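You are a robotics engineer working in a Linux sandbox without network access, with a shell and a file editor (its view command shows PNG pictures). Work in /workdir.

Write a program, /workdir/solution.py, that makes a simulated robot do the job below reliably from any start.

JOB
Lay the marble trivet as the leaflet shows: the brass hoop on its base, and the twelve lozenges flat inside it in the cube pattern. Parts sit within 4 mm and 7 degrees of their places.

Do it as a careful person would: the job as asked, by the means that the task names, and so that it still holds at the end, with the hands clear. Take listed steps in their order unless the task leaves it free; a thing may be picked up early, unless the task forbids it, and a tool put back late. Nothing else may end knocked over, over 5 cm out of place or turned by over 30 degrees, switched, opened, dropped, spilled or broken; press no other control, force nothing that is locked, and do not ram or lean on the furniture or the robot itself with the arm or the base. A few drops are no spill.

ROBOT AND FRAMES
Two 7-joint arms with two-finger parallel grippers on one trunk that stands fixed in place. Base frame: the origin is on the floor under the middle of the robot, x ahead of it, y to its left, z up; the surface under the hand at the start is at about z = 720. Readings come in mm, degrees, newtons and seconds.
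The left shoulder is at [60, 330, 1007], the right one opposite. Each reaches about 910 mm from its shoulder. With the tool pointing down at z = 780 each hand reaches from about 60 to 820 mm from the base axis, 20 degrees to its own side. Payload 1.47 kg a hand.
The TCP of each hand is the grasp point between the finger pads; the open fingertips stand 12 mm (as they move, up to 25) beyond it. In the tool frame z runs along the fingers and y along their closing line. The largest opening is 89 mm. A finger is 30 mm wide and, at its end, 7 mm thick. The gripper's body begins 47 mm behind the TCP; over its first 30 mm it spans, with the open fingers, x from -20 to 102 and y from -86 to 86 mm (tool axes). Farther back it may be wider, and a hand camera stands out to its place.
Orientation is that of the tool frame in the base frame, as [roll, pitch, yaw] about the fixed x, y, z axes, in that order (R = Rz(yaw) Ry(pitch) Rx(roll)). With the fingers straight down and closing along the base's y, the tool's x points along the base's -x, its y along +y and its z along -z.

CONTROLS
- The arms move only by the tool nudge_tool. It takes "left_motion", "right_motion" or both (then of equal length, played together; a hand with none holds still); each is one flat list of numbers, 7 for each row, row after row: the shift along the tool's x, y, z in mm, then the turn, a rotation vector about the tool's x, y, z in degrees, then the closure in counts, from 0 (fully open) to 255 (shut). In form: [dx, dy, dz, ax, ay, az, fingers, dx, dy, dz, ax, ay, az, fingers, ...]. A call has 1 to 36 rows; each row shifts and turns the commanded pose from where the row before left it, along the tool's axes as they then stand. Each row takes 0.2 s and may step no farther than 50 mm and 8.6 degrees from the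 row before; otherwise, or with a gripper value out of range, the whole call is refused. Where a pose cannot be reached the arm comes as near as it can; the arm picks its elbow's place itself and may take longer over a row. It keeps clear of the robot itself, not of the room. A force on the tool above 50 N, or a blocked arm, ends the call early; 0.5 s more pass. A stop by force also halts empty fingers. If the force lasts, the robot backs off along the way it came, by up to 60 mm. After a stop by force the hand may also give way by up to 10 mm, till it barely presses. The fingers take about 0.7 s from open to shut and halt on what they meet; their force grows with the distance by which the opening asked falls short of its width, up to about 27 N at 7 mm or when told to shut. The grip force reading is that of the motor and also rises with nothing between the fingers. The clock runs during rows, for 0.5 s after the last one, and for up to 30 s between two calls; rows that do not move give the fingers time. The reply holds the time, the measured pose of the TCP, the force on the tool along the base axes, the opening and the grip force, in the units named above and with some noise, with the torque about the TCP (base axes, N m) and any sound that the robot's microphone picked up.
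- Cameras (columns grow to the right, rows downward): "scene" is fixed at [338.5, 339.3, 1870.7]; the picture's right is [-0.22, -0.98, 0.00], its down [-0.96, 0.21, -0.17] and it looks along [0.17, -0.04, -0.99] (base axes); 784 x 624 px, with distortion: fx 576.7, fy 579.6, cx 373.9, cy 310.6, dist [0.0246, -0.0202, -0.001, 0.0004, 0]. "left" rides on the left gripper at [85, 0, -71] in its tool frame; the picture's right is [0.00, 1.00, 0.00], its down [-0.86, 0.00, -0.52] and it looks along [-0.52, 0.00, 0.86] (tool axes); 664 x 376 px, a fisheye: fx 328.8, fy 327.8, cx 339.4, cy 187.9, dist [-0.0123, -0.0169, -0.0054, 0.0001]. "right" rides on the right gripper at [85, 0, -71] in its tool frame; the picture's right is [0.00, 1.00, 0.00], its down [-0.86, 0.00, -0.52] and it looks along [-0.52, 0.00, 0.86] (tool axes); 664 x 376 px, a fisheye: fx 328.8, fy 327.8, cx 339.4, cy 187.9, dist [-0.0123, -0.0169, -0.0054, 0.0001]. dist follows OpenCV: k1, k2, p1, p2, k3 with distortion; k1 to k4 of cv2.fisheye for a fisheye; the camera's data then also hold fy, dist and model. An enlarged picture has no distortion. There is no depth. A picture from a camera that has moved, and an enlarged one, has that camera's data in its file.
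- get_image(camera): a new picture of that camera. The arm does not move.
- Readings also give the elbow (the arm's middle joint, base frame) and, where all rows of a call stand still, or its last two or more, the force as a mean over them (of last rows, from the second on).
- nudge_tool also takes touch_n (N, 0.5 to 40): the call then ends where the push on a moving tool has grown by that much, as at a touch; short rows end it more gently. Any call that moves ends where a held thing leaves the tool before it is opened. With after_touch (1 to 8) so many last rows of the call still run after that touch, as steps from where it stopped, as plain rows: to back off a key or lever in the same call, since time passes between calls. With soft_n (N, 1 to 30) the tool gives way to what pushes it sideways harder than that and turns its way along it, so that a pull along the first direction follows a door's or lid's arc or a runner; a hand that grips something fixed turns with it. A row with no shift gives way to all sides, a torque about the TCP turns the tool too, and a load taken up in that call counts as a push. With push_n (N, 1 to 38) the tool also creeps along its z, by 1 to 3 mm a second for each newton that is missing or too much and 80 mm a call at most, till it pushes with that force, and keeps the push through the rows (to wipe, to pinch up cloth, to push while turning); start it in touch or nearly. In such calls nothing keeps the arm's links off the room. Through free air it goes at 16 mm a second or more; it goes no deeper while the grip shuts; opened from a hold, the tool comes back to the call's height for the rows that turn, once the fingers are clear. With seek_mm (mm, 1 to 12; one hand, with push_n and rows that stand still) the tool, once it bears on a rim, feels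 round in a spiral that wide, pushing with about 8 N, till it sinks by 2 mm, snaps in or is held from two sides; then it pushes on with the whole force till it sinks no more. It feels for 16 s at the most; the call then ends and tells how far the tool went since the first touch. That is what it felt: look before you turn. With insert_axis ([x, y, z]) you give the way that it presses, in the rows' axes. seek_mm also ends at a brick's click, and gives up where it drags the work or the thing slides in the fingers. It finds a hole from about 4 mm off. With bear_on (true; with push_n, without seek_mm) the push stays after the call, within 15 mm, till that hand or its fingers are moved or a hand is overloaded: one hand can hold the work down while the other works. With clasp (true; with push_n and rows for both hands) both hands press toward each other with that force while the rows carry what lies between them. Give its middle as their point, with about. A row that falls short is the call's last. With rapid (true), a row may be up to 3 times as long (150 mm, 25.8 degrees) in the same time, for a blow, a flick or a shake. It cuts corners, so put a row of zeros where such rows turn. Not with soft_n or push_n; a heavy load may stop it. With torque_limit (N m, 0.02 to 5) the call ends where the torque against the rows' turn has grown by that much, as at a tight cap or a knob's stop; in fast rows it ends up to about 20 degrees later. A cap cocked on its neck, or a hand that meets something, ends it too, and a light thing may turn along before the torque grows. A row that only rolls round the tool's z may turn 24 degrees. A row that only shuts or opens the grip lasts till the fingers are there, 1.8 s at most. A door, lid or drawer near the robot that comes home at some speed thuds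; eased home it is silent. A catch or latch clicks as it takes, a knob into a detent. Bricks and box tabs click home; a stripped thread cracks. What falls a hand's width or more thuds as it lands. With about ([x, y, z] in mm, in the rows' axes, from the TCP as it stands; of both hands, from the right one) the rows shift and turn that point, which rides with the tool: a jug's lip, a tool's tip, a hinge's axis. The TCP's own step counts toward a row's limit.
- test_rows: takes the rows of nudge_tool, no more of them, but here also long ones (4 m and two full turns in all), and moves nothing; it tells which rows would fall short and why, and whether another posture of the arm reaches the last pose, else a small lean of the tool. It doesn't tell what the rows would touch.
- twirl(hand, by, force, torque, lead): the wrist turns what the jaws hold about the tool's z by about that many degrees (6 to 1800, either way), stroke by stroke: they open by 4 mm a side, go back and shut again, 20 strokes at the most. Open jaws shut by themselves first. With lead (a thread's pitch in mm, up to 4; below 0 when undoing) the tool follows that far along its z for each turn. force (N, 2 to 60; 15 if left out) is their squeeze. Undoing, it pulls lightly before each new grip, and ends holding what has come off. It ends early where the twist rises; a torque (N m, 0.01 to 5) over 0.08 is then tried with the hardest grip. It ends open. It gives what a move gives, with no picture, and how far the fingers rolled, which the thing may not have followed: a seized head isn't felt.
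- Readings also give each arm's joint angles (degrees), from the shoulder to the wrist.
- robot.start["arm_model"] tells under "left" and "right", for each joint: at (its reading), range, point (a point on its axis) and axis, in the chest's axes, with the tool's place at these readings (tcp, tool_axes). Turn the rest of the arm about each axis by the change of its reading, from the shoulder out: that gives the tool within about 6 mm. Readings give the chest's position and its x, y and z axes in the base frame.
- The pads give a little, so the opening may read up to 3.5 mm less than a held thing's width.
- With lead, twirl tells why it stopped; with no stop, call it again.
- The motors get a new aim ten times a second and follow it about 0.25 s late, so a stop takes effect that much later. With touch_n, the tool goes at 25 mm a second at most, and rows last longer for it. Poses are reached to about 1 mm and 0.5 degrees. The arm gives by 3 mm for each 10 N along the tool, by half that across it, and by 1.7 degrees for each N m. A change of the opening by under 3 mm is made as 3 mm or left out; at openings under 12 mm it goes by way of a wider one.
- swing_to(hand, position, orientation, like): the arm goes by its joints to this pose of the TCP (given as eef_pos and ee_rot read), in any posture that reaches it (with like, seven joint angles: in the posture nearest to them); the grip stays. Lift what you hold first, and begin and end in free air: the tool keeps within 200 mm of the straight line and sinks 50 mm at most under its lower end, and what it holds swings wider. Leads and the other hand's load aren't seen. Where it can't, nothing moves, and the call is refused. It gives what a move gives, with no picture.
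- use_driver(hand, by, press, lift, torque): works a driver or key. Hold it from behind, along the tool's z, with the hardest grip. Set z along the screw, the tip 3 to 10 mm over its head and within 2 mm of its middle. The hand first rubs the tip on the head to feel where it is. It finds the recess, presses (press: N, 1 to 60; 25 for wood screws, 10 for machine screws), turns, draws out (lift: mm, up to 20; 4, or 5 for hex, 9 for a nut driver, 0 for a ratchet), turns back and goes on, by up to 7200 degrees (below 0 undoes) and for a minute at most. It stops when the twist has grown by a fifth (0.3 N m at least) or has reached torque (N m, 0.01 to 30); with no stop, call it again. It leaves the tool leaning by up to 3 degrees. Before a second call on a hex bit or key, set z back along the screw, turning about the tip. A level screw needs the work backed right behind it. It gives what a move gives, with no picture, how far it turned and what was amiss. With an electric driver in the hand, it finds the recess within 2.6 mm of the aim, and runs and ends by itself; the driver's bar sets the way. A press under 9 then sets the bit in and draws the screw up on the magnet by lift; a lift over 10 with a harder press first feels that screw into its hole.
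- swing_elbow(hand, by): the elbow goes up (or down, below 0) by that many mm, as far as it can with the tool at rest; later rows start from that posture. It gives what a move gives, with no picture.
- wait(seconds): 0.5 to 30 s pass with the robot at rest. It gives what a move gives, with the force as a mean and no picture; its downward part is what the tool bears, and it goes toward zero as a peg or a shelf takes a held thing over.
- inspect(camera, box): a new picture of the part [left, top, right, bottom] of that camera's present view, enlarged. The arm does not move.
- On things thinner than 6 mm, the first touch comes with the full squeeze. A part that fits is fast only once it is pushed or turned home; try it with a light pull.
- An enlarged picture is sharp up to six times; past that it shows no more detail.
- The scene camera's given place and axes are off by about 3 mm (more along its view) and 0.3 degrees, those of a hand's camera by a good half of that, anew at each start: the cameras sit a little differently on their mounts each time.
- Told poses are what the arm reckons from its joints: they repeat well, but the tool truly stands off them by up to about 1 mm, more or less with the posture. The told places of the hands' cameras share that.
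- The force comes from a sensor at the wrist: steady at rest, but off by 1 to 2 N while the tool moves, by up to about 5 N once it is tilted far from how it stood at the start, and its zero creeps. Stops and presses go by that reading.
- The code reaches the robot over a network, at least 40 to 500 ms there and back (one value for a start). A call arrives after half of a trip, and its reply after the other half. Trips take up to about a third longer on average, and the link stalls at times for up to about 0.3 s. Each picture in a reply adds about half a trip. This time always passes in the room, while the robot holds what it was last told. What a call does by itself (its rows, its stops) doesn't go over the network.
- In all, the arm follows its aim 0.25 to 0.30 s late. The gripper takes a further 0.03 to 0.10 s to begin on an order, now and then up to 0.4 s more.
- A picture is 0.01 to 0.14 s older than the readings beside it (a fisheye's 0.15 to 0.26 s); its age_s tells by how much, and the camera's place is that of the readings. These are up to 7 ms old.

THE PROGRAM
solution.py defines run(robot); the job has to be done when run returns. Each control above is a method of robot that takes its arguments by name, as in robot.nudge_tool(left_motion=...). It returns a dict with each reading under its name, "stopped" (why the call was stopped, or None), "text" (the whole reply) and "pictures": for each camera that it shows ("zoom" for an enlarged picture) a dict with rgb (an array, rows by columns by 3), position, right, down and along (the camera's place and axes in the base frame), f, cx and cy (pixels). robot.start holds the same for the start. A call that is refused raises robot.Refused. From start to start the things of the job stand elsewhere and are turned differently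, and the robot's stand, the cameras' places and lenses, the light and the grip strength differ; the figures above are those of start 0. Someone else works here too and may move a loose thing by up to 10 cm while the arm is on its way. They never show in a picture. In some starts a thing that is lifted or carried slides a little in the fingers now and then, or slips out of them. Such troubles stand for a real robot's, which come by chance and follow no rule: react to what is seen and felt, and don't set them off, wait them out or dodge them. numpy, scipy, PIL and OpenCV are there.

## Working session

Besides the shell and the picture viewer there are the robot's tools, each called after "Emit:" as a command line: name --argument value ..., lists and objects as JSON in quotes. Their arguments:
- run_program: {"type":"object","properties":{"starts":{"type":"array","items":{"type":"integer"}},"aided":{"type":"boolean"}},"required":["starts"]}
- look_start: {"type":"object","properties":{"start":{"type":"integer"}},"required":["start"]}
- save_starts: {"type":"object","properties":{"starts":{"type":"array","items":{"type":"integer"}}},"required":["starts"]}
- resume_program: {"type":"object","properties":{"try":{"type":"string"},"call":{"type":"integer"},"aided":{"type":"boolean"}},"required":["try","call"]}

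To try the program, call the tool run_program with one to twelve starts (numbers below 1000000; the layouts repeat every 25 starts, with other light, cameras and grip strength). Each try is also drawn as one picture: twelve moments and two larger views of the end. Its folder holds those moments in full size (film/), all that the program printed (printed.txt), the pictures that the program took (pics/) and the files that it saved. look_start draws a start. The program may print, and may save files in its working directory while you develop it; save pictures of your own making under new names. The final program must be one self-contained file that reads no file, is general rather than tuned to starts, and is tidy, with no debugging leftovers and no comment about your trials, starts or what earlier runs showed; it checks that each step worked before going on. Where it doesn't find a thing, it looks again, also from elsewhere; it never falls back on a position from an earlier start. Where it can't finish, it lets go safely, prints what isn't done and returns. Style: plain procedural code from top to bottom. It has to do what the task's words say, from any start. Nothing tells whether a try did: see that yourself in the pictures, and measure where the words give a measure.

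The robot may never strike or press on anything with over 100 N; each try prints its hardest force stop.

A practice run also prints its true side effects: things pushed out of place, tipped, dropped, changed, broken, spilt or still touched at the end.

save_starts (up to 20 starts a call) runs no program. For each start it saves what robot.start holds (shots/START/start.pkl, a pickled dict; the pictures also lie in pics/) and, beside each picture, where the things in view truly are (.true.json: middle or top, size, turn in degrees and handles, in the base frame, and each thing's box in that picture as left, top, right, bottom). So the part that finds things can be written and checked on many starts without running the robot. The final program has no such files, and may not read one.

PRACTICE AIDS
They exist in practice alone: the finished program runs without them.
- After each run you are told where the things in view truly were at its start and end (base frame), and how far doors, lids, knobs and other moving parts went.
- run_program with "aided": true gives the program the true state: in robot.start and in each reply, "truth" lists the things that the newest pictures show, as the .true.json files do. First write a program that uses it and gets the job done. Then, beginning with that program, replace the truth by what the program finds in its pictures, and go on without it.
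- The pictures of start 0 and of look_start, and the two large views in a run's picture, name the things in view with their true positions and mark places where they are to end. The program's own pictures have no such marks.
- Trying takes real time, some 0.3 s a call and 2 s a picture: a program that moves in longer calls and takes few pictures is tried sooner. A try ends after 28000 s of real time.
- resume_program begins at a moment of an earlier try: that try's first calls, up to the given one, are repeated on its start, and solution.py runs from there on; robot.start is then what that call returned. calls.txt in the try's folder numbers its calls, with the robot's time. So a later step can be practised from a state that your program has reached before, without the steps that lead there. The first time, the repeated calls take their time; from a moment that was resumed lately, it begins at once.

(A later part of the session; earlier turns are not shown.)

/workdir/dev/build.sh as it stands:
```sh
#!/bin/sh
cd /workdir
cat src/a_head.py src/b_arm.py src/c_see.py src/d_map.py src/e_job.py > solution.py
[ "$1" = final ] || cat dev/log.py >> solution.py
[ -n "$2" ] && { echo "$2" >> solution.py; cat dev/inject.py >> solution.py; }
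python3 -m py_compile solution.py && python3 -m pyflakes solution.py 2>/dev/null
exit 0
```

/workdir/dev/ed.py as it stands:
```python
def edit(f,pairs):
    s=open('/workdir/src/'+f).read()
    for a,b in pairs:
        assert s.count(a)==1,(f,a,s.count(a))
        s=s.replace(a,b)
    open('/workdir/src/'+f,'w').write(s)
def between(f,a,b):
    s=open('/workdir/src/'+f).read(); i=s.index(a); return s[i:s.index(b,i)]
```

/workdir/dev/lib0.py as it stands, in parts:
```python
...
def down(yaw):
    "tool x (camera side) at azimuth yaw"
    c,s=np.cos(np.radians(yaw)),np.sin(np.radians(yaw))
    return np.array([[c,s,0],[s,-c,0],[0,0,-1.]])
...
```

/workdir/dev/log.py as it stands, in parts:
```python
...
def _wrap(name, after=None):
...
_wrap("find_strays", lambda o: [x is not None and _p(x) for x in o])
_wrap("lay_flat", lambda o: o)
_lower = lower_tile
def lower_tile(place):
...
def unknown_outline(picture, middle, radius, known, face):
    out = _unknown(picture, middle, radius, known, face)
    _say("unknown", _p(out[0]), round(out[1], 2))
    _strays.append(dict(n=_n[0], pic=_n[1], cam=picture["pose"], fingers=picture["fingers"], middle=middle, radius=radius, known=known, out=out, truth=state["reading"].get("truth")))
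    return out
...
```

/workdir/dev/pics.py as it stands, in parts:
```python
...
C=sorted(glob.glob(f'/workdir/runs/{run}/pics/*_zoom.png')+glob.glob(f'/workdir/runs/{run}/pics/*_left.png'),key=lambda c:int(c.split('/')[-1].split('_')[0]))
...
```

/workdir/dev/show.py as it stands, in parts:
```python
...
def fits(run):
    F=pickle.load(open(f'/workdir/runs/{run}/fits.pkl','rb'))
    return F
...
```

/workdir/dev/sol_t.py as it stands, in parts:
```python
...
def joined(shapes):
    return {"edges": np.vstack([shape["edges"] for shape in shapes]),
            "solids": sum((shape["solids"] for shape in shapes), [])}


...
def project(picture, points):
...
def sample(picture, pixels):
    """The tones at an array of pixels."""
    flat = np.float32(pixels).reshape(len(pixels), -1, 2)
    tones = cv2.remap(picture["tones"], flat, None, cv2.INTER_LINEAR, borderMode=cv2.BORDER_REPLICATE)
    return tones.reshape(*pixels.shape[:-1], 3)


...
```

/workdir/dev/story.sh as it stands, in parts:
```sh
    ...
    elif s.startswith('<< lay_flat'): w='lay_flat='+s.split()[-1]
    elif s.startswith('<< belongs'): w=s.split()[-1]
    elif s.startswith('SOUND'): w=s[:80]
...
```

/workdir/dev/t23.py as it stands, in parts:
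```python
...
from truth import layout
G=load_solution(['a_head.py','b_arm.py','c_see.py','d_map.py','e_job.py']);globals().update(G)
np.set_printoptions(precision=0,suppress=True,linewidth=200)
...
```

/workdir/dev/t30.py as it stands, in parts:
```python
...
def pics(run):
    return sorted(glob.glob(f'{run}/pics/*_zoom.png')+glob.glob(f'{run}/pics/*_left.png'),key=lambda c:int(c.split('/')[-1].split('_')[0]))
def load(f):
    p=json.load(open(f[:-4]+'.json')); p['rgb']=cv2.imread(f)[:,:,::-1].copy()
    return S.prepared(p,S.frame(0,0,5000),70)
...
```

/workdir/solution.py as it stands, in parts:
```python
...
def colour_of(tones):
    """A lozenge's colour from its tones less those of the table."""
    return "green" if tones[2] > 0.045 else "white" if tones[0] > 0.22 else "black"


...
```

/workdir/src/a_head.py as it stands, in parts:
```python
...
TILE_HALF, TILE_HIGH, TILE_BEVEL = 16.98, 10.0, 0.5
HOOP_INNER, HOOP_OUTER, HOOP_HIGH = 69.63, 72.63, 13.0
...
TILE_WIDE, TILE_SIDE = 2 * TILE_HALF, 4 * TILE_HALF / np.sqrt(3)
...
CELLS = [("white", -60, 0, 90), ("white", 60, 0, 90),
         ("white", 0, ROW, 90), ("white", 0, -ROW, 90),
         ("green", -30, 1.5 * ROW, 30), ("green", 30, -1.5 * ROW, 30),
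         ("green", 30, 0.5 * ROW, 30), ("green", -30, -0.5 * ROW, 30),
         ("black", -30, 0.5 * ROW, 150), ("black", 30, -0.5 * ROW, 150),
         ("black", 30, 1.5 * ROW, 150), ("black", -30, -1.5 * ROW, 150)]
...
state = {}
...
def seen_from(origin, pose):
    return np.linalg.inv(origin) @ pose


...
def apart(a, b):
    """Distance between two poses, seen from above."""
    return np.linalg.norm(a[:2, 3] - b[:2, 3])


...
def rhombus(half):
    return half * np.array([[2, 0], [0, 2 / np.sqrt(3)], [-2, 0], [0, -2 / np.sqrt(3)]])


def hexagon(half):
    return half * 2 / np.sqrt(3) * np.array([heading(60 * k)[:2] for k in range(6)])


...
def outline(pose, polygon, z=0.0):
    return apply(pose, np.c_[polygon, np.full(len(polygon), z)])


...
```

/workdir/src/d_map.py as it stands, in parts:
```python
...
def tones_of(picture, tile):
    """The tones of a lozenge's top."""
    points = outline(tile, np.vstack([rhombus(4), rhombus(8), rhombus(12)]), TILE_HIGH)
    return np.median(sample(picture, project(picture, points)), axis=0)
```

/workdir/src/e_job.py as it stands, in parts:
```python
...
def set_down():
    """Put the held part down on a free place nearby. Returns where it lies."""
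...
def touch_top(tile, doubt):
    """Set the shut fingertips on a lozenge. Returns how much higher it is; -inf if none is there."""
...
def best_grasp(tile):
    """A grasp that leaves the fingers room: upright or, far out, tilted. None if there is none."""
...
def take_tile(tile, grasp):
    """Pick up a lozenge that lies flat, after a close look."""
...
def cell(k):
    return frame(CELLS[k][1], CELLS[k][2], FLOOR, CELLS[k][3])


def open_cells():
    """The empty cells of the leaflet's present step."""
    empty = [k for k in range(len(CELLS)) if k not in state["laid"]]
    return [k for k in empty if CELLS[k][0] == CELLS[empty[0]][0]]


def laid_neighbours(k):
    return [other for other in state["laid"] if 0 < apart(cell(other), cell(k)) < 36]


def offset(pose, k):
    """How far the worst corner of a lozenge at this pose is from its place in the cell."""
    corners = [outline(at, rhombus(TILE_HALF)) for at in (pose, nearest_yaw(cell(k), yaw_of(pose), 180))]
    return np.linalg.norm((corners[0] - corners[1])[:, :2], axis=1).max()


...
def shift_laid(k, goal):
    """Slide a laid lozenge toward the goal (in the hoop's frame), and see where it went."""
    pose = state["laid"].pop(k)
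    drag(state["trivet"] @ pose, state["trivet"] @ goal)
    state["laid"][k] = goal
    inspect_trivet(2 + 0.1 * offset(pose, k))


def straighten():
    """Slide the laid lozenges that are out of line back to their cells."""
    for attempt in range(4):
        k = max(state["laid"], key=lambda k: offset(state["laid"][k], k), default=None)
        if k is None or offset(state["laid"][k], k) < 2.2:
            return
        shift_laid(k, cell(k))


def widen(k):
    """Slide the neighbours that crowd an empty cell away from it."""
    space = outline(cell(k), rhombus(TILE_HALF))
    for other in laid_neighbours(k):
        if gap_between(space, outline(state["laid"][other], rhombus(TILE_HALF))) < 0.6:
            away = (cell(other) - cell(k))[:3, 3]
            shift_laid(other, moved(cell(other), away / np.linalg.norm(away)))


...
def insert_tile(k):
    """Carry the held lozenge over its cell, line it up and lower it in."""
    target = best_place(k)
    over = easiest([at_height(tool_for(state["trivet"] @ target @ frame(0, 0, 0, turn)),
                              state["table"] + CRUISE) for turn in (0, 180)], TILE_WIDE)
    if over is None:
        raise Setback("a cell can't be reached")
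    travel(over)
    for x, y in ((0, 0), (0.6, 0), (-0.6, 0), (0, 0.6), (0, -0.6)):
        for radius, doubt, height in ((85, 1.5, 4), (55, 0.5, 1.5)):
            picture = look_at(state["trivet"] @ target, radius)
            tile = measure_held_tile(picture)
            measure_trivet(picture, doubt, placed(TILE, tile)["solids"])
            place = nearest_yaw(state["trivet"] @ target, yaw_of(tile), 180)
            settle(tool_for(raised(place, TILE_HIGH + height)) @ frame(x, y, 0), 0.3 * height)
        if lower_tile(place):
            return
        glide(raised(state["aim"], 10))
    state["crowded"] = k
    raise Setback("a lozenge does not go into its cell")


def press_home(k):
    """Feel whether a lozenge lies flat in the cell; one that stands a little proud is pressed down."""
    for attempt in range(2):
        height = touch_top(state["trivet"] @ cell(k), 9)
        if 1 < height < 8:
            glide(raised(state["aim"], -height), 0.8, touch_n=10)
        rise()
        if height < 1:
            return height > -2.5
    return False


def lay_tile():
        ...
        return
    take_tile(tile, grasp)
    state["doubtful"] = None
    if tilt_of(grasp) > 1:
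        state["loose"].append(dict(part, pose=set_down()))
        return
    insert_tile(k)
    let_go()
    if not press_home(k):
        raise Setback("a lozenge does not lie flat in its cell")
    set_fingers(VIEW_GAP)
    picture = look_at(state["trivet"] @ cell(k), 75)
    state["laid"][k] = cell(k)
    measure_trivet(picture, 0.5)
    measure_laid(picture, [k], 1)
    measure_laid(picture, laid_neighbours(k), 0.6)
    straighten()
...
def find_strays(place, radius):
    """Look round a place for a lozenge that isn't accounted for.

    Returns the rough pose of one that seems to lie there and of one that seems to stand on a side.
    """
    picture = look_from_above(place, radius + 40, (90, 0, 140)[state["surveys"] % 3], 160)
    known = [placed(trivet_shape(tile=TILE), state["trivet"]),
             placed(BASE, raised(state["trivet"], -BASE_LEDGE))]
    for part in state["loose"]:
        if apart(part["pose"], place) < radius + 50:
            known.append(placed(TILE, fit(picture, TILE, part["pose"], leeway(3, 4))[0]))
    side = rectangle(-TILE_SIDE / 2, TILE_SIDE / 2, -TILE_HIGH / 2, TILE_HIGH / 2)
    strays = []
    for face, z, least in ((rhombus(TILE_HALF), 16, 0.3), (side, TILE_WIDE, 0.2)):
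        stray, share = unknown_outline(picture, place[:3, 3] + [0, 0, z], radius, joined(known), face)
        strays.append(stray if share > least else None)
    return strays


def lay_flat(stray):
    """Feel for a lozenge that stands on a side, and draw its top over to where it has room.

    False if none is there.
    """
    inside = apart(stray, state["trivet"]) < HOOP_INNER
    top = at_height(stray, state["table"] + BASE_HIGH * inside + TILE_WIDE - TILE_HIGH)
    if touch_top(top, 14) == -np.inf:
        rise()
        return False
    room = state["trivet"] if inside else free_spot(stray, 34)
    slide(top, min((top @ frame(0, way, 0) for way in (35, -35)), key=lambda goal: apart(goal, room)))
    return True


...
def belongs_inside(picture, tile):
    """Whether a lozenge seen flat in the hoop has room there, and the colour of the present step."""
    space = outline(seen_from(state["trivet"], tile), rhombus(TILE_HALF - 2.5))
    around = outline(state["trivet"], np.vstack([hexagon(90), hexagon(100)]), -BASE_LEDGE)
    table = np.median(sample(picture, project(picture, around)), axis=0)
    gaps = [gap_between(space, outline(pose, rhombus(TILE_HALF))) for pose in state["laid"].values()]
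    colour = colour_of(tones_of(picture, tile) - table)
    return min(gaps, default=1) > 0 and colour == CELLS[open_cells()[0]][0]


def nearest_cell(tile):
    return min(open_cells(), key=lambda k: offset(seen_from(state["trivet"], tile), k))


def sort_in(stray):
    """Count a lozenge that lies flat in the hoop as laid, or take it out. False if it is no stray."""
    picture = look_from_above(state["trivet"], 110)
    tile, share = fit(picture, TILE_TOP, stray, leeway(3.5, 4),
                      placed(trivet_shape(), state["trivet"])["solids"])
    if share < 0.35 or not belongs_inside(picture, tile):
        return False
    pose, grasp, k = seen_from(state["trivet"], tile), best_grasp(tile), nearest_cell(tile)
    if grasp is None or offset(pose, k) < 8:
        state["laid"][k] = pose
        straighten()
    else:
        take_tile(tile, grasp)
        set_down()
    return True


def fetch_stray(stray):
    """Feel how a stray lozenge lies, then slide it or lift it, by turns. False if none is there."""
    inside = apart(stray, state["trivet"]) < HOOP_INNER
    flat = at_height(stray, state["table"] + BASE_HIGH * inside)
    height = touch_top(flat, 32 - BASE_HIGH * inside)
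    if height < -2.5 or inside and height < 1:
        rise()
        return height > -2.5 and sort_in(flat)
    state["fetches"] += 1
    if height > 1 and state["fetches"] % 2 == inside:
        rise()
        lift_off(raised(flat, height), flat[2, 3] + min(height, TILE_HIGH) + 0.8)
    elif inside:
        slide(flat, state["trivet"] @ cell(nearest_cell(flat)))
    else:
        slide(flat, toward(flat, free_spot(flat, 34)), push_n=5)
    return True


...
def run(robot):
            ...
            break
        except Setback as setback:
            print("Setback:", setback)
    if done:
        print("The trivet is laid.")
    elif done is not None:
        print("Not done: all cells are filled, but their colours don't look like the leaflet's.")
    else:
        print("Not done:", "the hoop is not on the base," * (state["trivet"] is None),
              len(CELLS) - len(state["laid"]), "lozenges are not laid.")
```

View /workdir/dev/a.png

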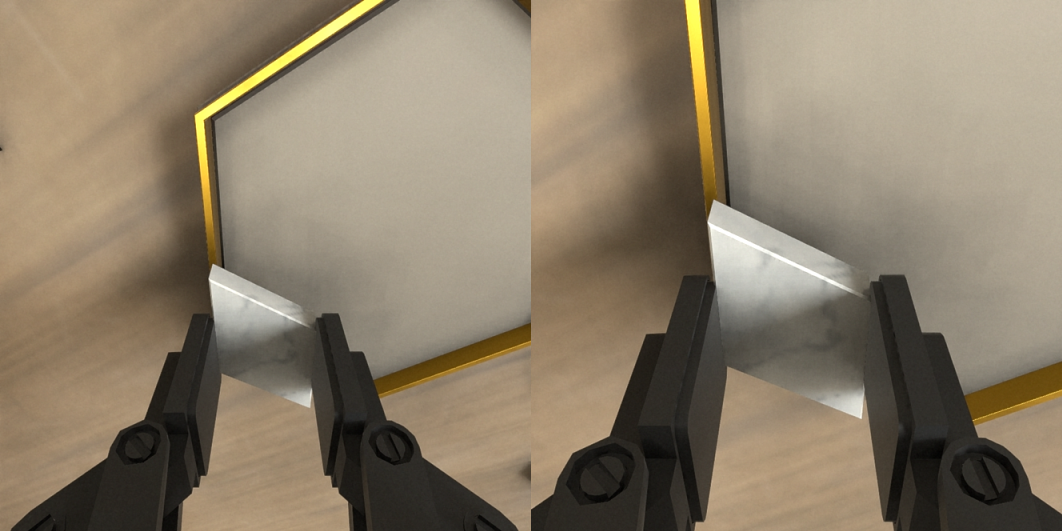

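```bash
cd /workdir && python3 - <<'P'
exec(open('dev/ed.py').read())
edit('e_job.py',[
('((85, 1.5, 4), (55, 0.5, 1.5))','((85, 1.5, 4), (55 if laid_neighbours(k) else 72, 0.5, 1.5))'),
(between('e_job.py','def straighten(','def widen('),'''def take_out(k):
    """Put a laid lozenge back on the table. False if the fingers have no room beside it."""
    pose = state["laid"].pop(k)
    grasp = best_grasp(state["trivet"] @ pose)
    if grasp is None:
        state["laid"][k] = pose
        return False
    take_tile(state["trivet"] @ pose, grasp)
    state["loose"].append({"colour": CELLS[k][0], "pose": set_down()})
    return True


def straighten():
    """Slide the laid lozenges that are out of line to their cells; take out those that stay askew."""
    slid = []
    for attempt in range(4):
        offsets = {k: offset(pose, k) for k, pose in state["laid"].items()}
        k = max(offsets, key=offsets.get, default=None)
        if k is None or offsets[k] < 2.2:
            return
        if offsets[k] < 8 and slid.count(k) < 2 or not take_out(k):
            shift_laid(k, cell(k))
            slid.append(k)


'''),
(between('e_job.py','    pose, grasp, k = seen_from(state["trivet"], tile), best_grasp','def fetch_stray('),'''    state["laid"][nearest_cell(tile)] = seen_from(state["trivet"], tile)
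    straighten()
    return True


'''),
('''"""Count a lozenge that lies flat in the hoop as laid, or take it out. False if it is no stray."""''',
 '''"""Count a lozenge that lies flat in the hoop as laid, and set it right. False if it is no stray."""'''),
(between('e_job.py','    strays = []\n','def lay_flat('),'''    (lying, lying_share), (standing, standing_share) = (
        unknown_outline(picture, place[:3, 3] + [0, 0, z], radius, joined(known), face)
        for face, z in ((rhombus(TILE_HALF), 16), (side, TILE_WIDE)))
    least = 0.2 if apart(lying, state["trivet"]) < HOOP_INNER else 0.3
    return lying if lying_share > least else None, standing if standing_share > 0.2 else None


'''),
])
s=open('dev/log.py').read()
s=s.replace('_wrap("lay_flat", lambda o: o)','_wrap("lay_flat", lambda o: o)\n_wrap("take_out", lambda o: o)')
open('dev/log.py','w').write(s)
s=open('dev/story.sh').read()
s=s.replace("    elif s.startswith('<< belongs')","    elif s.startswith('<< take_out'): w='take_out='+s.split()[-1]\n    elif s.startswith('<< belongs')")
open('dev/story.sh','w').write(s)
P
sed -n '/^def find_strays/,/^def lift_off/p;/^def sort_in/,/^# ---.*the job/p' src/e_job.py
```

```text
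def find_strays(place, radius):
    """Look round a place for a lozenge that isn't accounted for.

    Returns the rough pose of one that seems to lie there and of one that seems to stand on a side.
    """
    picture = look_from_above(place, radius + 40, (90, 0, 140)[state["surveys"] % 3], 160)
    known = [placed(trivet_shape(tile=TILE), state["trivet"]),
             placed(BASE, raised(state["trivet"], -BASE_LEDGE))]
    for part in state["loose"]:
        if apart(part["pose"], place) < radius + 50:
            known.append(placed(TILE, fit(picture, TILE, part["pose"], leeway(3, 4))[0]))
    side = rectangle(-TILE_SIDE / 2, TILE_SIDE / 2, -TILE_HIGH / 2, TILE_HIGH / 2)
    (lying, lying_share), (standing, standing_share) = (
        unknown_outline(picture, place[:3, 3] + [0, 0, z], radius, joined(known), face)
        for face, z in ((rhombus(TILE_HALF), 16), (side, TILE_WIDE)))
    least = 0.2 if apart(lying, state["trivet"]) < HOOP_INNER else 0.3
    return lying if lying_share > least else None, standing if standing_share > 0.2 else None


def lay_flat(stray):
    """Feel for a lozenge that stands on a side, and draw its top over to where it has room.

    False if none is there.
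    """
    inside = apart(stray, state["trivet"]) < HOOP_INNER
    top = at_height(stray, state["table"] + BASE_HIGH * inside + TILE_WIDE - TILE_HIGH)
    if touch_top(top, 14) == -np.inf:
        rise()
        return False
    room = state["trivet"] if inside else free_spot(stray, 34)
    slide(top, min((top @ frame(0, way, 0) for way in (35, -35)), key=lambda goal: apart(goal, room)))
    return True


def lift_off(stray, lowest):
def sort_in(stray):
    """Count a lozenge that lies flat in the hoop as laid, and set it right. False if it is no stray."""
    picture = look_from_above(state["trivet"], 110)
    tile, share = fit(picture, TILE_TOP, stray, leeway(3.5, 4),
                      placed(trivet_shape(), state["trivet"])["solids"])
    if share < 0.35 or not belongs_inside(picture, tile):
        return False
    state["laid"][nearest_cell(tile)] = seen_from(state["trivet"], tile)
    straighten()
    return True


def fetch_stray(stray):
    """Feel how a stray lozenge lies, then slide it or lift it, by turns. False if none is there."""
    inside = apart(stray, state["trivet"]) < HOOP_INNER
    flat = at_height(stray, state["table"] + BASE_HIGH * inside)
    height = touch_top(flat, 32 - BASE_HIGH * inside)
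    if height < -2.5 or inside and height < 1:
        rise()
        return height > -2.5 and sort_in(flat)
    state["fetches"] += 1
    if height > 1 and state["fetches"] % 2 == inside:
        rise()
        lift_off(raised(flat, height), flat[2, 3] + min(height, TILE_HIGH) + 0.8)
    elif inside:
        slide(flat, state["trivet"] @ cell(nearest_cell(flat)))
    else:
        slide(flat, toward(flat, free_spot(flat, 34)), push_n=5)
    return True


def recover_stray(lost_at):
    """Fetch one lozenge that lies neither free on the table nor in its cell. False if none is found."""
    places = [(raised(state["trivet"], FLOOR), 115)] + [(blot, 50) for blot in state["blots"]]
    for place, radius in sorted(places, key=lambda entry: apart(entry[0], lost_at))[:4]:
        lying, standing = find_strays(place, radius)
        if lying is not None and fetch_stray(lying) or standing is not None and lay_flat(standing):
            return True
    return any(fetch_stray(state["trivet"] @ cell(k)) for k in open_cells())


# ---------------------------------------------------------------- the job
```

```bash
cd /workdir && python3 - <<'P'
exec(open('dev/ed.py').read())
edit('e_job.py',[
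('''def press_home(k):
    """Feel whether a lozenge lies flat in the cell; one that stands a little proud is pressed down."""
    for attempt in range(2):
        height = touch_top(state["trivet"] @ cell(k), 9)''','''def press_home(tile):
    """Feel whether a lozenge lies flat in the hoop; one that stands a little proud is pressed down."""
    for attempt in range(2):
        height = touch_top(tile, 9)'''),
('    if not press_home(k):','    if not press_home(state["trivet"] @ cell(k)):'),
('    if share < 0.35 or not belongs_inside(picture, tile):','    if share < 0.35 or not belongs_inside(picture, tile) or not press_home(tile):'),
])
P
dev/build.sh dev 'SEED=11;PLAN={k:["trivet!","trivet","trivet","cell"] for k in (0,2,3,5,6,7,8,9,10,11)}'
```

```text
(no output)
```

Emit:
run_program --starts '[214,213,220]' --aided true

```text
start 214: the program ran to its end; ended at 2575 s after 1587 calls; force stops 0; side effects: none; picture: runs/033_start214/film.png
truly, at the start (base frame, mm): brass hoop middle [568.0, 624.0, 726.0], turned 137.0 degrees; marble lozenge middle [393.0, 146.0, 725.0], turned -80.0 degrees; marble lozenge middle [534.0, 445.0, 725.0], turned -104.0 degrees; marble lozenge middle [744.0, 125.0, 725.0], turned 95.0 degrees; marble lozenge middle [600.0, 234.0, 725.0], turned -29.0 degrees; marble lozenge middle [482.0, 348.0, 725.0], turned 78.0 degrees; marble lozenge middle [799.0, 451.0, 725.0], turned -74.0 degrees; marble lozenge middle [447.0, -29.0, 725.0], turned 101.0 degrees; marble lozenge middle [800.0, 739.0, 725.0], turned 82.0 degrees; marble lozenge middle [633.0, -1.0, 725.0], turned -39.0 degrees; marble lozenge middle [747.0, 609.0, 725.0], turned -20.0 degrees; marble lozenge middle [772.0, 220.0, 725.0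], turned 179.0 degrees; marble lozenge middle [526.0, 133.0, 725.0], turned -164.0 degrees; trivet base middle [655.0, 380.0, 726.0], turned -90.0 degrees
truly, at the end (base frame, mm): brass hoop middle [656.0, 380.0, 733.0], turned 90.0 degrees; marble lozenge middle [674.0, 350.0, 737.0], turned -60.0 degrees; marble lozenge middle [656.0, 440.0, 737.0], turned 180.0 degrees; marble lozenge middle [708.0, 350.0, 737.0], turned -119.0 degrees; marble lozenge middle [708.0, 410.0, 737.0], turned -60.0 degrees; marble lozenge middle [657.0, 320.0, 737.0], turned 0.0 degrees; marble lozenge middle [673.0, 410.0, 737.0], turned 60.0 degrees; marble lozenge middle [621.0, 380.0, 737.0], turned 0.0 degrees; marble lozenge middle [603.0, 410.0, 737.0], turned 59.0 degrees; marble lozenge middle [639.0, 411.0, 737.0], turned -60.0 degrees; marble lozenge middle [691.0, 380.0, 737.0], turned 1.0 degrees; marble lozenge middle [640.0, 350.0, 737.0], turned -120.0 degrees; marble lozenge middle [603.0, 352.0, 737.0], turned -60.0 degrees; trivet base middle [655.0, 380.0, 726.0], turned -90.0 degrees; leaflet middle [945.0, 380.0, 853.0], turned -89.0 degrees
Setback: injected cell
Setback: injected trivet
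Setback: stopped (left hand): the held thing left the tool; the commanded pose is now the measured one
Setback: stopped (left hand): the held thing left the tool; the commanded pose is now the measured one
Setback: injected trivet
Setback: injected trivet
Setback: injected trivet
Setback: stopped (left hand): the held thing left the tool; the commanded pose is now the measured one
Setback: a fallen lozenge was not caught
Setback: injected trivet
Setback: stopped in row 4 (left hand): the held thing left the tool; the commanded pose is now the measured one
Setback: injected trivet
The trivet is laid.

start 213: the program ran to its end; ended at 3625 s after 2240 calls; force stops 0; side effects: none; picture: runs/033_start213/film.png
truly, at the start (base frame, mm): brass hoop middle [580.0, 606.0, 726.0], turned 86.0 degrees; marble lozenge middle [413.0, 106.0, 725.0], turned 97.0 degrees; marble lozenge middle [496.0, 280.0, 725.0], turned -43.0 degrees; marble lozenge middle [724.0, 68.0, 725.0], turned -25.0 degrees; marble lozenge middle [591.0, 186.0, 725.0], turned 78.0 degrees; marble lozenge middle [463.0, 193.0, 725.0], turned -172.0 degrees; marble lozenge middle [702.0, 482.0, 725.0], turned -74.0 degrees; marble lozenge middle [704.0, -105.0, 725.0], turned -140.0 degrees; marble lozenge middle [779.0, 441.0, 725.0], turned 100.0 degrees; marble lozenge middle [535.0, -92.0, 725.0], turned 25.0 degrees; marble lozenge middle [754.0, 618.0, 725.0], turned 27.0 degrees; marble lozenge middle [531.0, -13.0, 725.0], turned -170.0 degrees; marble lozenge middle [836.0, -4.0, 725.0], turned 84.0 degrees; trivet base middle [655.0, 330.0, 726.0], turned -90.0 degrees
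truly, at the end (base frame, mm): brass hoop middle [656.0, 330.0, 733.0], turned 30.0 degrees; marble lozenge middle [604.0, 300.0, 737.0], turned 119.0 degrees; marble lozenge middle [690.0, 330.0, 737.0], turned 0.0 degrees; marble lozenge middle [707.0, 299.0, 737.0], turned 59.0 degrees; marble lozenge middle [708.0, 360.0, 737.0], turned 120.0 degrees; marble lozenge middle [656.0, 390.0, 737.0], turned 180.0 degrees; marble lozenge middle [639.0, 301.0, 737.0], turned -121.0 degrees; marble lozenge middle [622.0, 330.0, 737.0], turned -180.0 degrees; marble lozenge middle [673.0, 361.0, 737.0], turned -121.0 degrees; marble lozenge middle [639.0, 360.0, 737.0], turned -60.0 degrees; marble lozenge middle [656.0, 269.0, 737.0], turned 0.0 degrees; marble lozenge middle [605.0, 361.0, 737.0], turned 59.0 degrees; marble lozenge middle [673.0, 299.0, 737.0], turned 119.0 degrees; trivet base middle [656.0, 330.0, 726.0], turned -90.0 degrees; leaflet middle [948.0, 328.0, 853.0], turned -90.0 degrees
Setback: injected trivet
Setback: stopped (left hand): the held thing left the tool; the commanded pose is now the measured one
Setback: injected trivet
Setback: stopped in row 2 (left hand): the held thing left the tool; the commanded pose is now the measured one
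Setback: injected trivet
Setback: injected trivet
Setback: injected trivet
Setback: injected trivet
Setback: injected trivet
Setback: injected trivet
Setback: a lozenge does not lie where it was seen
Setback: injected cell
Setback: injected trivet
The trivet is laid.

start 220: the program ran to its end; ended at 1709 s after 1304 calls; force stops 0; side effects: none; picture: runs/033_start220/film.png
truly, at the start (base frame, mm): brass hoop middle [547.0, 590.0, 726.0], turned -177.0 degrees; marble lozenge middle [353.0, 110.0, 725.0], turned 88.0 degrees; marble lozenge middle [461.0, 462.0, 725.0], turned -152.0 degrees; marble lozenge middle [607.0, -6.0, 725.0], turned 32.0 degrees; marble lozenge middle [473.0, -44.0, 725.0], turned -6.0 degrees; marble lozenge middle [475.0, 255.0, 725.0], turned -34.0 degrees; marble lozenge middle [685.0, 475.0, 725.0], turned -61.0 degrees; marble lozenge middle [696.0, -32.0, 725.0], turned 112.0 degrees; marble lozenge middle [736.0, 310.0, 725.0], turned -58.0 degrees; marble lozenge middle [605.0, 108.0, 725.0], turned -47.0 degrees; marble lozenge middle [793.0, 623.0, 725.0], turned -43.0 degrees; marble lozenge middle [713.0, 156.0, 725.0], turned 91.0 degrees; marble lozenge middle [507.0, 163.0, 725.0], turned -143.0 degrees; trivet base middle [605.0, 330.0, 726.0], turned -90.0 degrees
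truly, at the end (base frame, mm): brass hoop middle [606.0, 330.0, 733.0], turned 150.0 degrees; marble lozenge middle [624.0, 300.0, 737.0], turned 121.0 degrees; marble lozenge middle [605.0, 270.0, 737.0], turned 180.0 degrees; marble lozenge middle [554.0, 360.0, 737.0], turned 60.0 degrees; marble lozenge middle [588.0, 360.0, 737.0], turned 120.0 degrees; marble lozenge middle [605.0, 391.0, 737.0], turned 0.0 degrees; marble lozenge middle [590.0, 301.0, 737.0], turned 60.0 degrees; marble lozenge middle [571.0, 330.0, 737.0], turned -180.0 degrees; marble lozenge middle [623.0, 362.0, 737.0], turned -120.0 degrees; marble lozenge middle [554.0, 300.0, 737.0], turned -60.0 degrees; marble lozenge middle [641.0, 331.0, 737.0], turned 1.0 degrees; marble lozenge middle [658.0, 301.0, 737.0], turned -119.0 degrees; marble lozenge middle [658.0, 361.0, 737.0], turned -60.0 degrees; trivet base middle [605.0, 330.0, 726.0], turned -90.0 degrees; leaflet middle [889.0, 310.0, 853.0], turned -90.0 degrees
Setback: injected trivet
Setback: injected trivet
Setback: injected trivet
Setback: injected cell
Setback: injected trivet
Setback: a lozenge does not lie where it was seen
Setback: injected trivet
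Setback: injected cell
Setback: injected trivet
Setback: injected trivet
Setback: injected trivet
The trivet is laid.
```

```bash
cd /workdir && for r in 033_start214 033_start213 033_start220; do echo "== $r"; dev/story.sh $r | sed -E 's/\(\[[0-9, ]+\], 180\),? ?//g; s/shift_laid([0-9]+) slide/sl\1/g; s/ p[0-9]+\?/ ?/g' | cut -c1-520; done
```

```text
== 033_start214
S12 
p14 INJECT cell (658 439 732 -1) S11 ?0.65 ?0.49 fetch (650 429 748 176) h=-0.6 sort_in True take_out=False sl0 S11 I1 set_down 
p33 INJECT trivet (606 396 727 -40) S9 ?0.57 ?0.34 fetch (615 393 748 140) h=-0.5 sort_in True set_down take_out=True S10 I2 
p51 SETBACK  : SLIP; the comm S9 I3 I4 
p65 SETBACK  : SLIP; the comm S7 I5 
p75 INJECT tumble trivet 47 [] S6 set_down I6 sl1 
p87 INJECT tumble trivet 70 [([707, 365, 747], 3)] S4 ?0.41 ?0.43 fetch (708 363 748 140) h=9.6 lift_off set_down S5 I7 set_down 
p104 INJECT trivet (630 313 727 64) S3 ?0.26 ?0.3 h=-1.2 slide lay_flat=True S3 ?0.39 ?0.4 fetch (599 318 748 72) h=22.1 slide S4 I8 LF8 LT6 set_down 
p129 SETBACK  : SLIP; the comm S2 ?0.26 ?0.19 fetch (628 341 748 56) h=10.6 lift_off 
p135 SETBACK a fallen lozenge was not caught S2 ?0.18 ?0.18 fetch (638 349 732 59) h=7.4 slide S2 ?0.23 ?0.16 fetch (612 418 748 60) h=-0.4 sort_in False ?0.06 ?0.07 ?0.0 ?0.0 fetch (638 349 732 60) h=7.5 lift_off set_down S3 sl3 I9 set_down 
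p162 INJECT tumble trivet 52 [] S2 I10 slide set_down 
p173 SETBACK  in row 4 : SLIP; S0 ?0.64 ?0.23 fetch (637 629 736 52) h=-0.5 slide S1 
p185 INJECT tumble trivet 56 [([643, 400, 747], 0)] S0 ?0.35 ?0.19 fetch (642 398 748 52) h=9.4 lift_off set_down S1 sl8 I11
== 033_start213
S12 
p14 INJECT trivet (651 313 726 22) S11 ?0.76 ?0.27 fetch (651 316 747 20) h=-0.7 sort_in False h=-inf lay_flat=False fetch (655 391 731 0) h=-inf fetch (655 271 731 0) h=-inf fetch (689 331 731 0) h=-0.8 sort_in fetch (620 331 731 0) h=-inf S10 ?0.74 ?0.3 fetch (653 317 747 20) h=-0.6 sort_in False h=-inf lay_flat=False ?0.62 ?0.23 fetch (701 486 735 108) h=-0.6 slide S11 ?0.73 ?0.28 fetch (655 314 747 20) h=-0.8 sort_in False h=-inf lay_flat=False fetch (655 391 731 0) h=-inf fetch (655 271 731 0) h=-inf fetch (68
p49 SETBACK  : SLIP; the comm S10 ?0.73 ?0.3 fetch (654 317 747 20) h=-0.7 sort_in False h=-inf lay_flat=False fetch (655 271 731 0) h=-inf fetch (689 331 731 0) h=-0.7 sort_in fetch (620 330 731 0) h=-inf S10 ?0.75 ?0.27 fetch (656 315 747 20) h=-0.6 sort_in False h=-inf lay_flat=False fetch (655 271 731 0) h=-inf fetch (689 331 731 0) h=-0.8 sort_in fetch (620 330 731 0) h=-inf S10 I1 set_down 
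p76 INJECT trivet (635 410 726 -4) S9 ?0.73 ?0.3 fetch (654 316 747 20) h=-0.6 sort_in False h=-inf lay_flat=False fetch (689 331 731 0) h=-0.8 sort_in fetch (620 330 731 0) h=-inf S9 ?0.74 ?0.29 fetch (657 315 747 20) h=-0.6 sort_in False h=-inf lay_flat=False fetch (689 331 731 0) h=-0.9 sort_in fetch (620 331 731 0) h=-inf S9 set_down I2 
p100 SETBACK  in row 2 : SLIP; S8 ?0.64 ?0.28 fetch (688 340 747 4) h=7.4 slide S8 ?0.68 ?0.28 fetch (690 330 747 0) h=7.4 lift_off set_down S8 ?0.73 ?0.3 fetch (657 315 747 12) h=-0.4 sort_in False h=-inf lay_flat=False fetch (689 330 731 0) h=8.3 slide S8 ?0.73 ?0.28 fetch (659 317 747 12) h=-0.6 sort_in True set_down take_out=True S9 ?0.7 ?0.22 fetch (692 338 747 8) h=-0.7 sort_in True set_down take_out=True S10 I2 
p145 INJECT trivet (667 302 726 -59) S8 ?0.61 ?0.24 fetch (767 438 747 100) h=-0.9 slide S8 ?0.32 ?0.27 fetch (668 304 747 120) h=-0.8 sort_in True take_out=False sl3 set_down take_out=True S9 I3 I4 sl2 
p175 INJECT trivet (614 375 726 -43) S6 ?0.44 ?0.23 fetch (619 369 747 140) h=7.1 lift_off set_down S7 I5 slide slide set_down 
p192 INJECT trivet (645 395 726 -79) S5 ?0.43 ?0.2 fetch (646 395 747 100) h=9.4 lift_off set_down S6 I6 
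p208 INJECT trivet (702 370 726 -20) S4 ?0.24 ?0.18 fetch (701 370 747 160) h=9.3 lift_off set_down S5 I7 
p224 INJECT trivet (703 402 726 96) S4 I8 LT5 
p234 INJECT tumble trivet 52 [([611, 251, 728], 12), ] S2 ?0.25 ?0.26 h=-inf lay_flat=False fetch (638 301 731 60) h=-inf fetch (707 301 731 60) h=-inf fetch (603 361 731 60) h=-inf S3 h=4.7 
p245 SETBACK a lozenge does not lie where it was seen S2 ?0.32 ?0.35 fetch (614 264 747 176) h=11.5 slide S3 I9 set_down 
p262 INJECT cell (705 302 731 59) S1 ?0.13 ?0.12 fetch (707 301 731 60) h=-0.7 sort_in True S1 
p275 INJECT trivet (616 273 726 106) S1 slide I11 LT4
== 033_start220
S12 
p14 INJECT trivet (643 247 727 58) S12 slide I0 I1 set_down 
p29 INJECT trivet (622 374 727 -1) S9 ?0.64 ?0.38 fetch (627 362 748 12) h=-0.4 sort_in True take_out=False sl2 sl2 S9 set_down 
p45 INJECT trivet (641 341 727 -5) S8 ?0.33 ?0.38 fetch (639 337 748 176) h=9.6 lift_off set_down S9 I3 I4 
p65 INJECT cell (554 295 732 -54) S6 ?0.52 ?0.3 fetch (552 294 748 124) h=9.0 lift_off set_down S7 I5 
p81 INJECT trivet (516 322 727 -78) S5 ?0.24 ?0.23 h=-5.4 slide lay_flat=True S6 h=4.4 
p92 SETBACK a lozenge does not lie where it was seen S5 ?0.36 ?0.23 fetch (512 330 736 116) h=4.4 slide S6 I6 
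p108 INJECT tumble trivet 69 [] S5 I7 
p118 INJECT cell (620 363 732 66) S3 ?0.28 ?0.15 fetch (623 368 748 60) h=9.3 lift_off set_down S4 I8 
p134 INJECT trivet (677 334 727 77) S3 set_down I9 
p145 INJECT tumble trivet 48 [] S2 I10 LT5 
p155 INJECT trivet (571 308 727 43) S0 ?0.38 ?0.21 fetch (572 308 748 44) h=9.5 lift_off set_down S1 sl10 I11
```

```bash
cd /workdir && cat src/a_head.py src/b_arm.py src/c_see.py src/d_map.py src/e_job.py > dev/sol_t.py && cat > dev/t32.py <<'P'
import sys; sys.path.insert(0,'/workdir/dev')
from t30 import *
import re
rows=[]
for f in sorted(glob.glob('/workdir/runs/0[23]*/fits.pkl')):
    run=f[:-9]
    if int(run.split('/')[-1][:3])<25: continue
    F=pickle.load(open(f,'rb')); C=pics(run)
    if 'start223' in run and '031' in run: continue
    # the last whole-trivet picture: tones of all cells against the table
    G=[x for x in F if x['who']=='measure_trivet']
    if not G: continue
    g=G[-1]; p=load(C[g['pic']]); p['pose']=g['cam']; T=g['out'][0]
    around=S.outline(T,np.vstack([S.hexagon(90),S.hexagon(100)]),-7)
    table=np.median(S.sample(p,S.project(p,around)),axis=0)
    t=np.array([S.tones_of(p,T@S.cell(k))-table for k in range(12)]).reshape(3,4,3)
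    print(run[-12:],'W light',t[0,:,0].round(2),'B light',t[2,:,0].round(2),'G green min',t[1,:,2].min().round(3),'WB green max',t[[0,2],:,2].max().round(3))
    for x in F:
        if x['who']=='sort_in' and '033_start213' in run:
            p=load(C[x['pic']]); p['pose']=x['cam']
            table=np.median(S.sample(p,S.project(p,around)),axis=0)
            rows.append((x['pic'],round(x['out'][1],2),(S.tones_of(p,x['out'][0])-table).round(2)))
print(rows[:8])
P
python3 dev/t32.py 2>&1 | cut -c1-420; python3 dev/pics.py 033_start213 2 0.7 21 20
```

```text
025_start100 W light [0.75 0.3  0.5  0.5 ] B light [-0.27 -0.72 -0.26 -0.01] G green min 0.124 WB green max -0.003
025_start101 W light [0.34 0.35 0.4  0.34] B light [-0.23 -0.61 -0.5  -0.42] G green min 0.147 WB green max -0.008
025_start102 W light [0.36 0.37 0.39 0.36] B light [-0.3  -0.65 -0.46 -0.39] G green min 0.143 WB green max -0.006
025_start107 W light [0.33 0.41 0.41 0.39] B light [-0.18 -0.28 -0.47 -0.42] G green min 0.079 WB green max -0.011
025_start108 W light [0.39 0.53 0.46 0.49] B light [-0.3   0.02 -0.38 -0.37] G green min 0.086 WB green max -0.004
025_start109 W light [0.38 0.47 0.41 0.41] B light [-0.31 -0.14 -0.43 -0.39] G green min 0.084 WB green max -0.007
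026_start103 W light [0.34 0.51 0.45 0.46] B light [-0.28 -0.01 -0.38 -0.39] G green min 0.07 WB green max -0.01
026_start104 W light [0.45 0.56 0.52 0.5 ] B light [-0.29  0.02 -0.32 -0.36] G green min 0.083 WB green max -0.007
026_start106 W light [0.37 0.33 0.39 0.37] B light [-0.2  -0.68 -0.5  -0.4 ] G green min 0.149 WB green max -0.008
026_start112 W light [0.38 0.49 0.44 0.45] B light [-0.23  0.1  -0.36 -0.33] G green min 0.066 WB green max -0.011
026_start119 W light [0.37 0.51 0.44 0.47] B light [-0.31  0.05 -0.39 -0.35] G green min 0.055 WB green max -0.009
026_start121 W light [0.38 0.48 0.44 0.43] B light [-0.26 -0.15 -0.43 -0.41] G green min 0.069 WB green max -0.014
026_start122 W light [0.35 0.47 0.41 0.4 ] B light [-0.26 -0.04 -0.36 -0.44] G green min 0.086 WB green max -0.017
026_start125 W light [0.4  0.51 0.47 0.48] B light [-0.31 -0.13 -0.38 -0.43] G green min 0.085 WB green max -0.011
029_start205 W light [0.37 0.54 0.43 0.45] B light [-0.31 -0.23 -0.4  -0.39] G green min 0.093 WB green max -0.006
029_start210 W light [0.35 0.42 0.4  0.4 ] B light [-0.26 -0.45 -0.46 -0.41] G green min 0.105 WB green max -0.008
029_start223 W light [0.38 0.52 0.47 0.48] B light [-0.32 -0.   -0.36 -0.38] G green min 0.087 WB green max -0.012
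032_start216 W light [0.35 0.51 0.46 0.47] B light [-0.34 -0.04 -0.4  -0.38] G green min 0.082 WB green max -0.009
032_start217 W light [0.37 0.54 0.49 0.49] B light [-0.32  0.07 -0.39 -0.38] G green min 0.067 WB green max -0.011
032_start218 W light [0.37 0.54 0.47 0.5 ] B light [-0.25  0.18 -0.28 -0.3 ] G green min 0.048 WB green max -0.009
033_start213 W light [0.41 0.35 0.39 0.36] B light [-0.27 -0.65 -0.49 -0.31] G green min 0.149 WB green max -0.01
033_start214 W light [0.36 0.51 0.45 0.46] B light [-0.31  0.01 -0.4  -0.37] G green min 0.08 WB green max -0.015
033_start220 W light [0.38 0.36 0.4  0.37] B light [-0.24 -0.66 -0.48 -0.42] G green min 0.154 WB green max -0.01
[(21, np.float64(0.7), array([ 0.19, -0.2 , -0.01], dtype=float32)), (22, np.float64(0.21), array([-0.08, -0.13,  0.  ], dtype=float32)), (29, np.float64(0.71), array([ 0.2 , -0.2 , -0.01], dtype=float32)), (37, np.float64(0.7), array([ 0.19, -0.2 , -0.02], dtype=float32)), (38, np.float64(0.21), array([-0.06, -0.13, -0.  ], dtype=float32)), (56, np.float64(0.68), array([ 0.2 , -0.2 , -0.02], dtype=float32)), (57, np
```

View /workdir/dev/a.png

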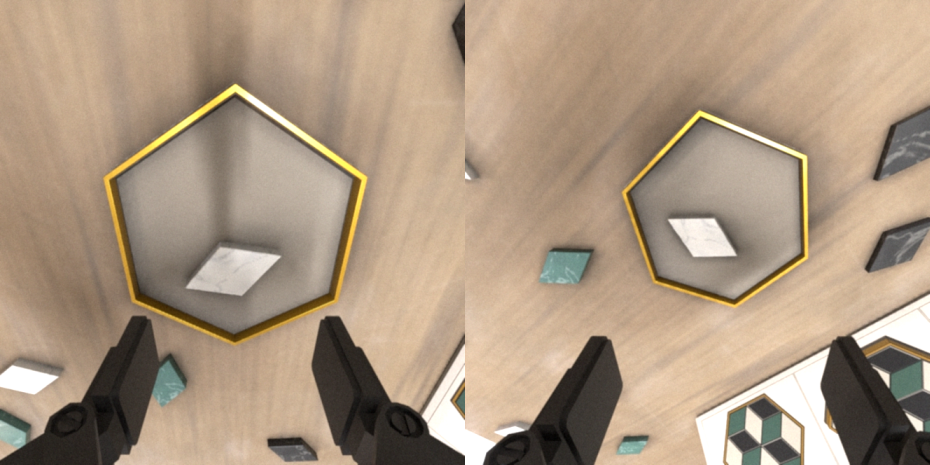

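```bash
cd /workdir && python3 - <<'P'
exec(open('dev/ed.py').read())
edit('e_job.py',[
('''    """Whether a lozenge seen flat in the hoop has room there, and the colour of the present step."""''',
 '''    """Whether a lozenge seen flat in the hoop has room there, and may be of the present step's colour."""'''),
('''    colour = colour_of(tones_of(picture, tile) - table)
    return min(gaps, default=1) > 0 and colour == CELLS[open_cells()[0]][0]
''','''    colours = [colour_of(tones_of(picture, tile) - table + [shade, 0, tint])
               for shade in (-0.12, 0.12) for tint in (-0.02, 0.02)]
    return min(gaps, default=1) > 0 and CELLS[open_cells()[0]][0] in colours
'''),
('''        print("Not done:", "the hoop is not on the base," * (state["trivet"] is None),
              len(CELLS) - len(state["laid"]), "lozenges are not laid.")''',
'''        hoop = "the hoop is not on the base, and " if state["trivet"] is None else ""
        print(f"Not done: {hoop}{len(CELLS) - len(state['laid'])} lozenges are not laid.")'''),
])
P
dev/build.sh dev; awk 'length>106' solution.py | head -3 | cut -c1-80
```

```text
    if "sound" in r["text"].lower() or "heard" in r["text"].lower(): _say("SOUND
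    name = "TILE" if shape is TILE else "TOP" if shape is TILE_TOP else "HOOP" i
    _say("fit", _sys._getframe(1).f_code.co_name, name, _p(out[0]), "d", A @ (ou
```

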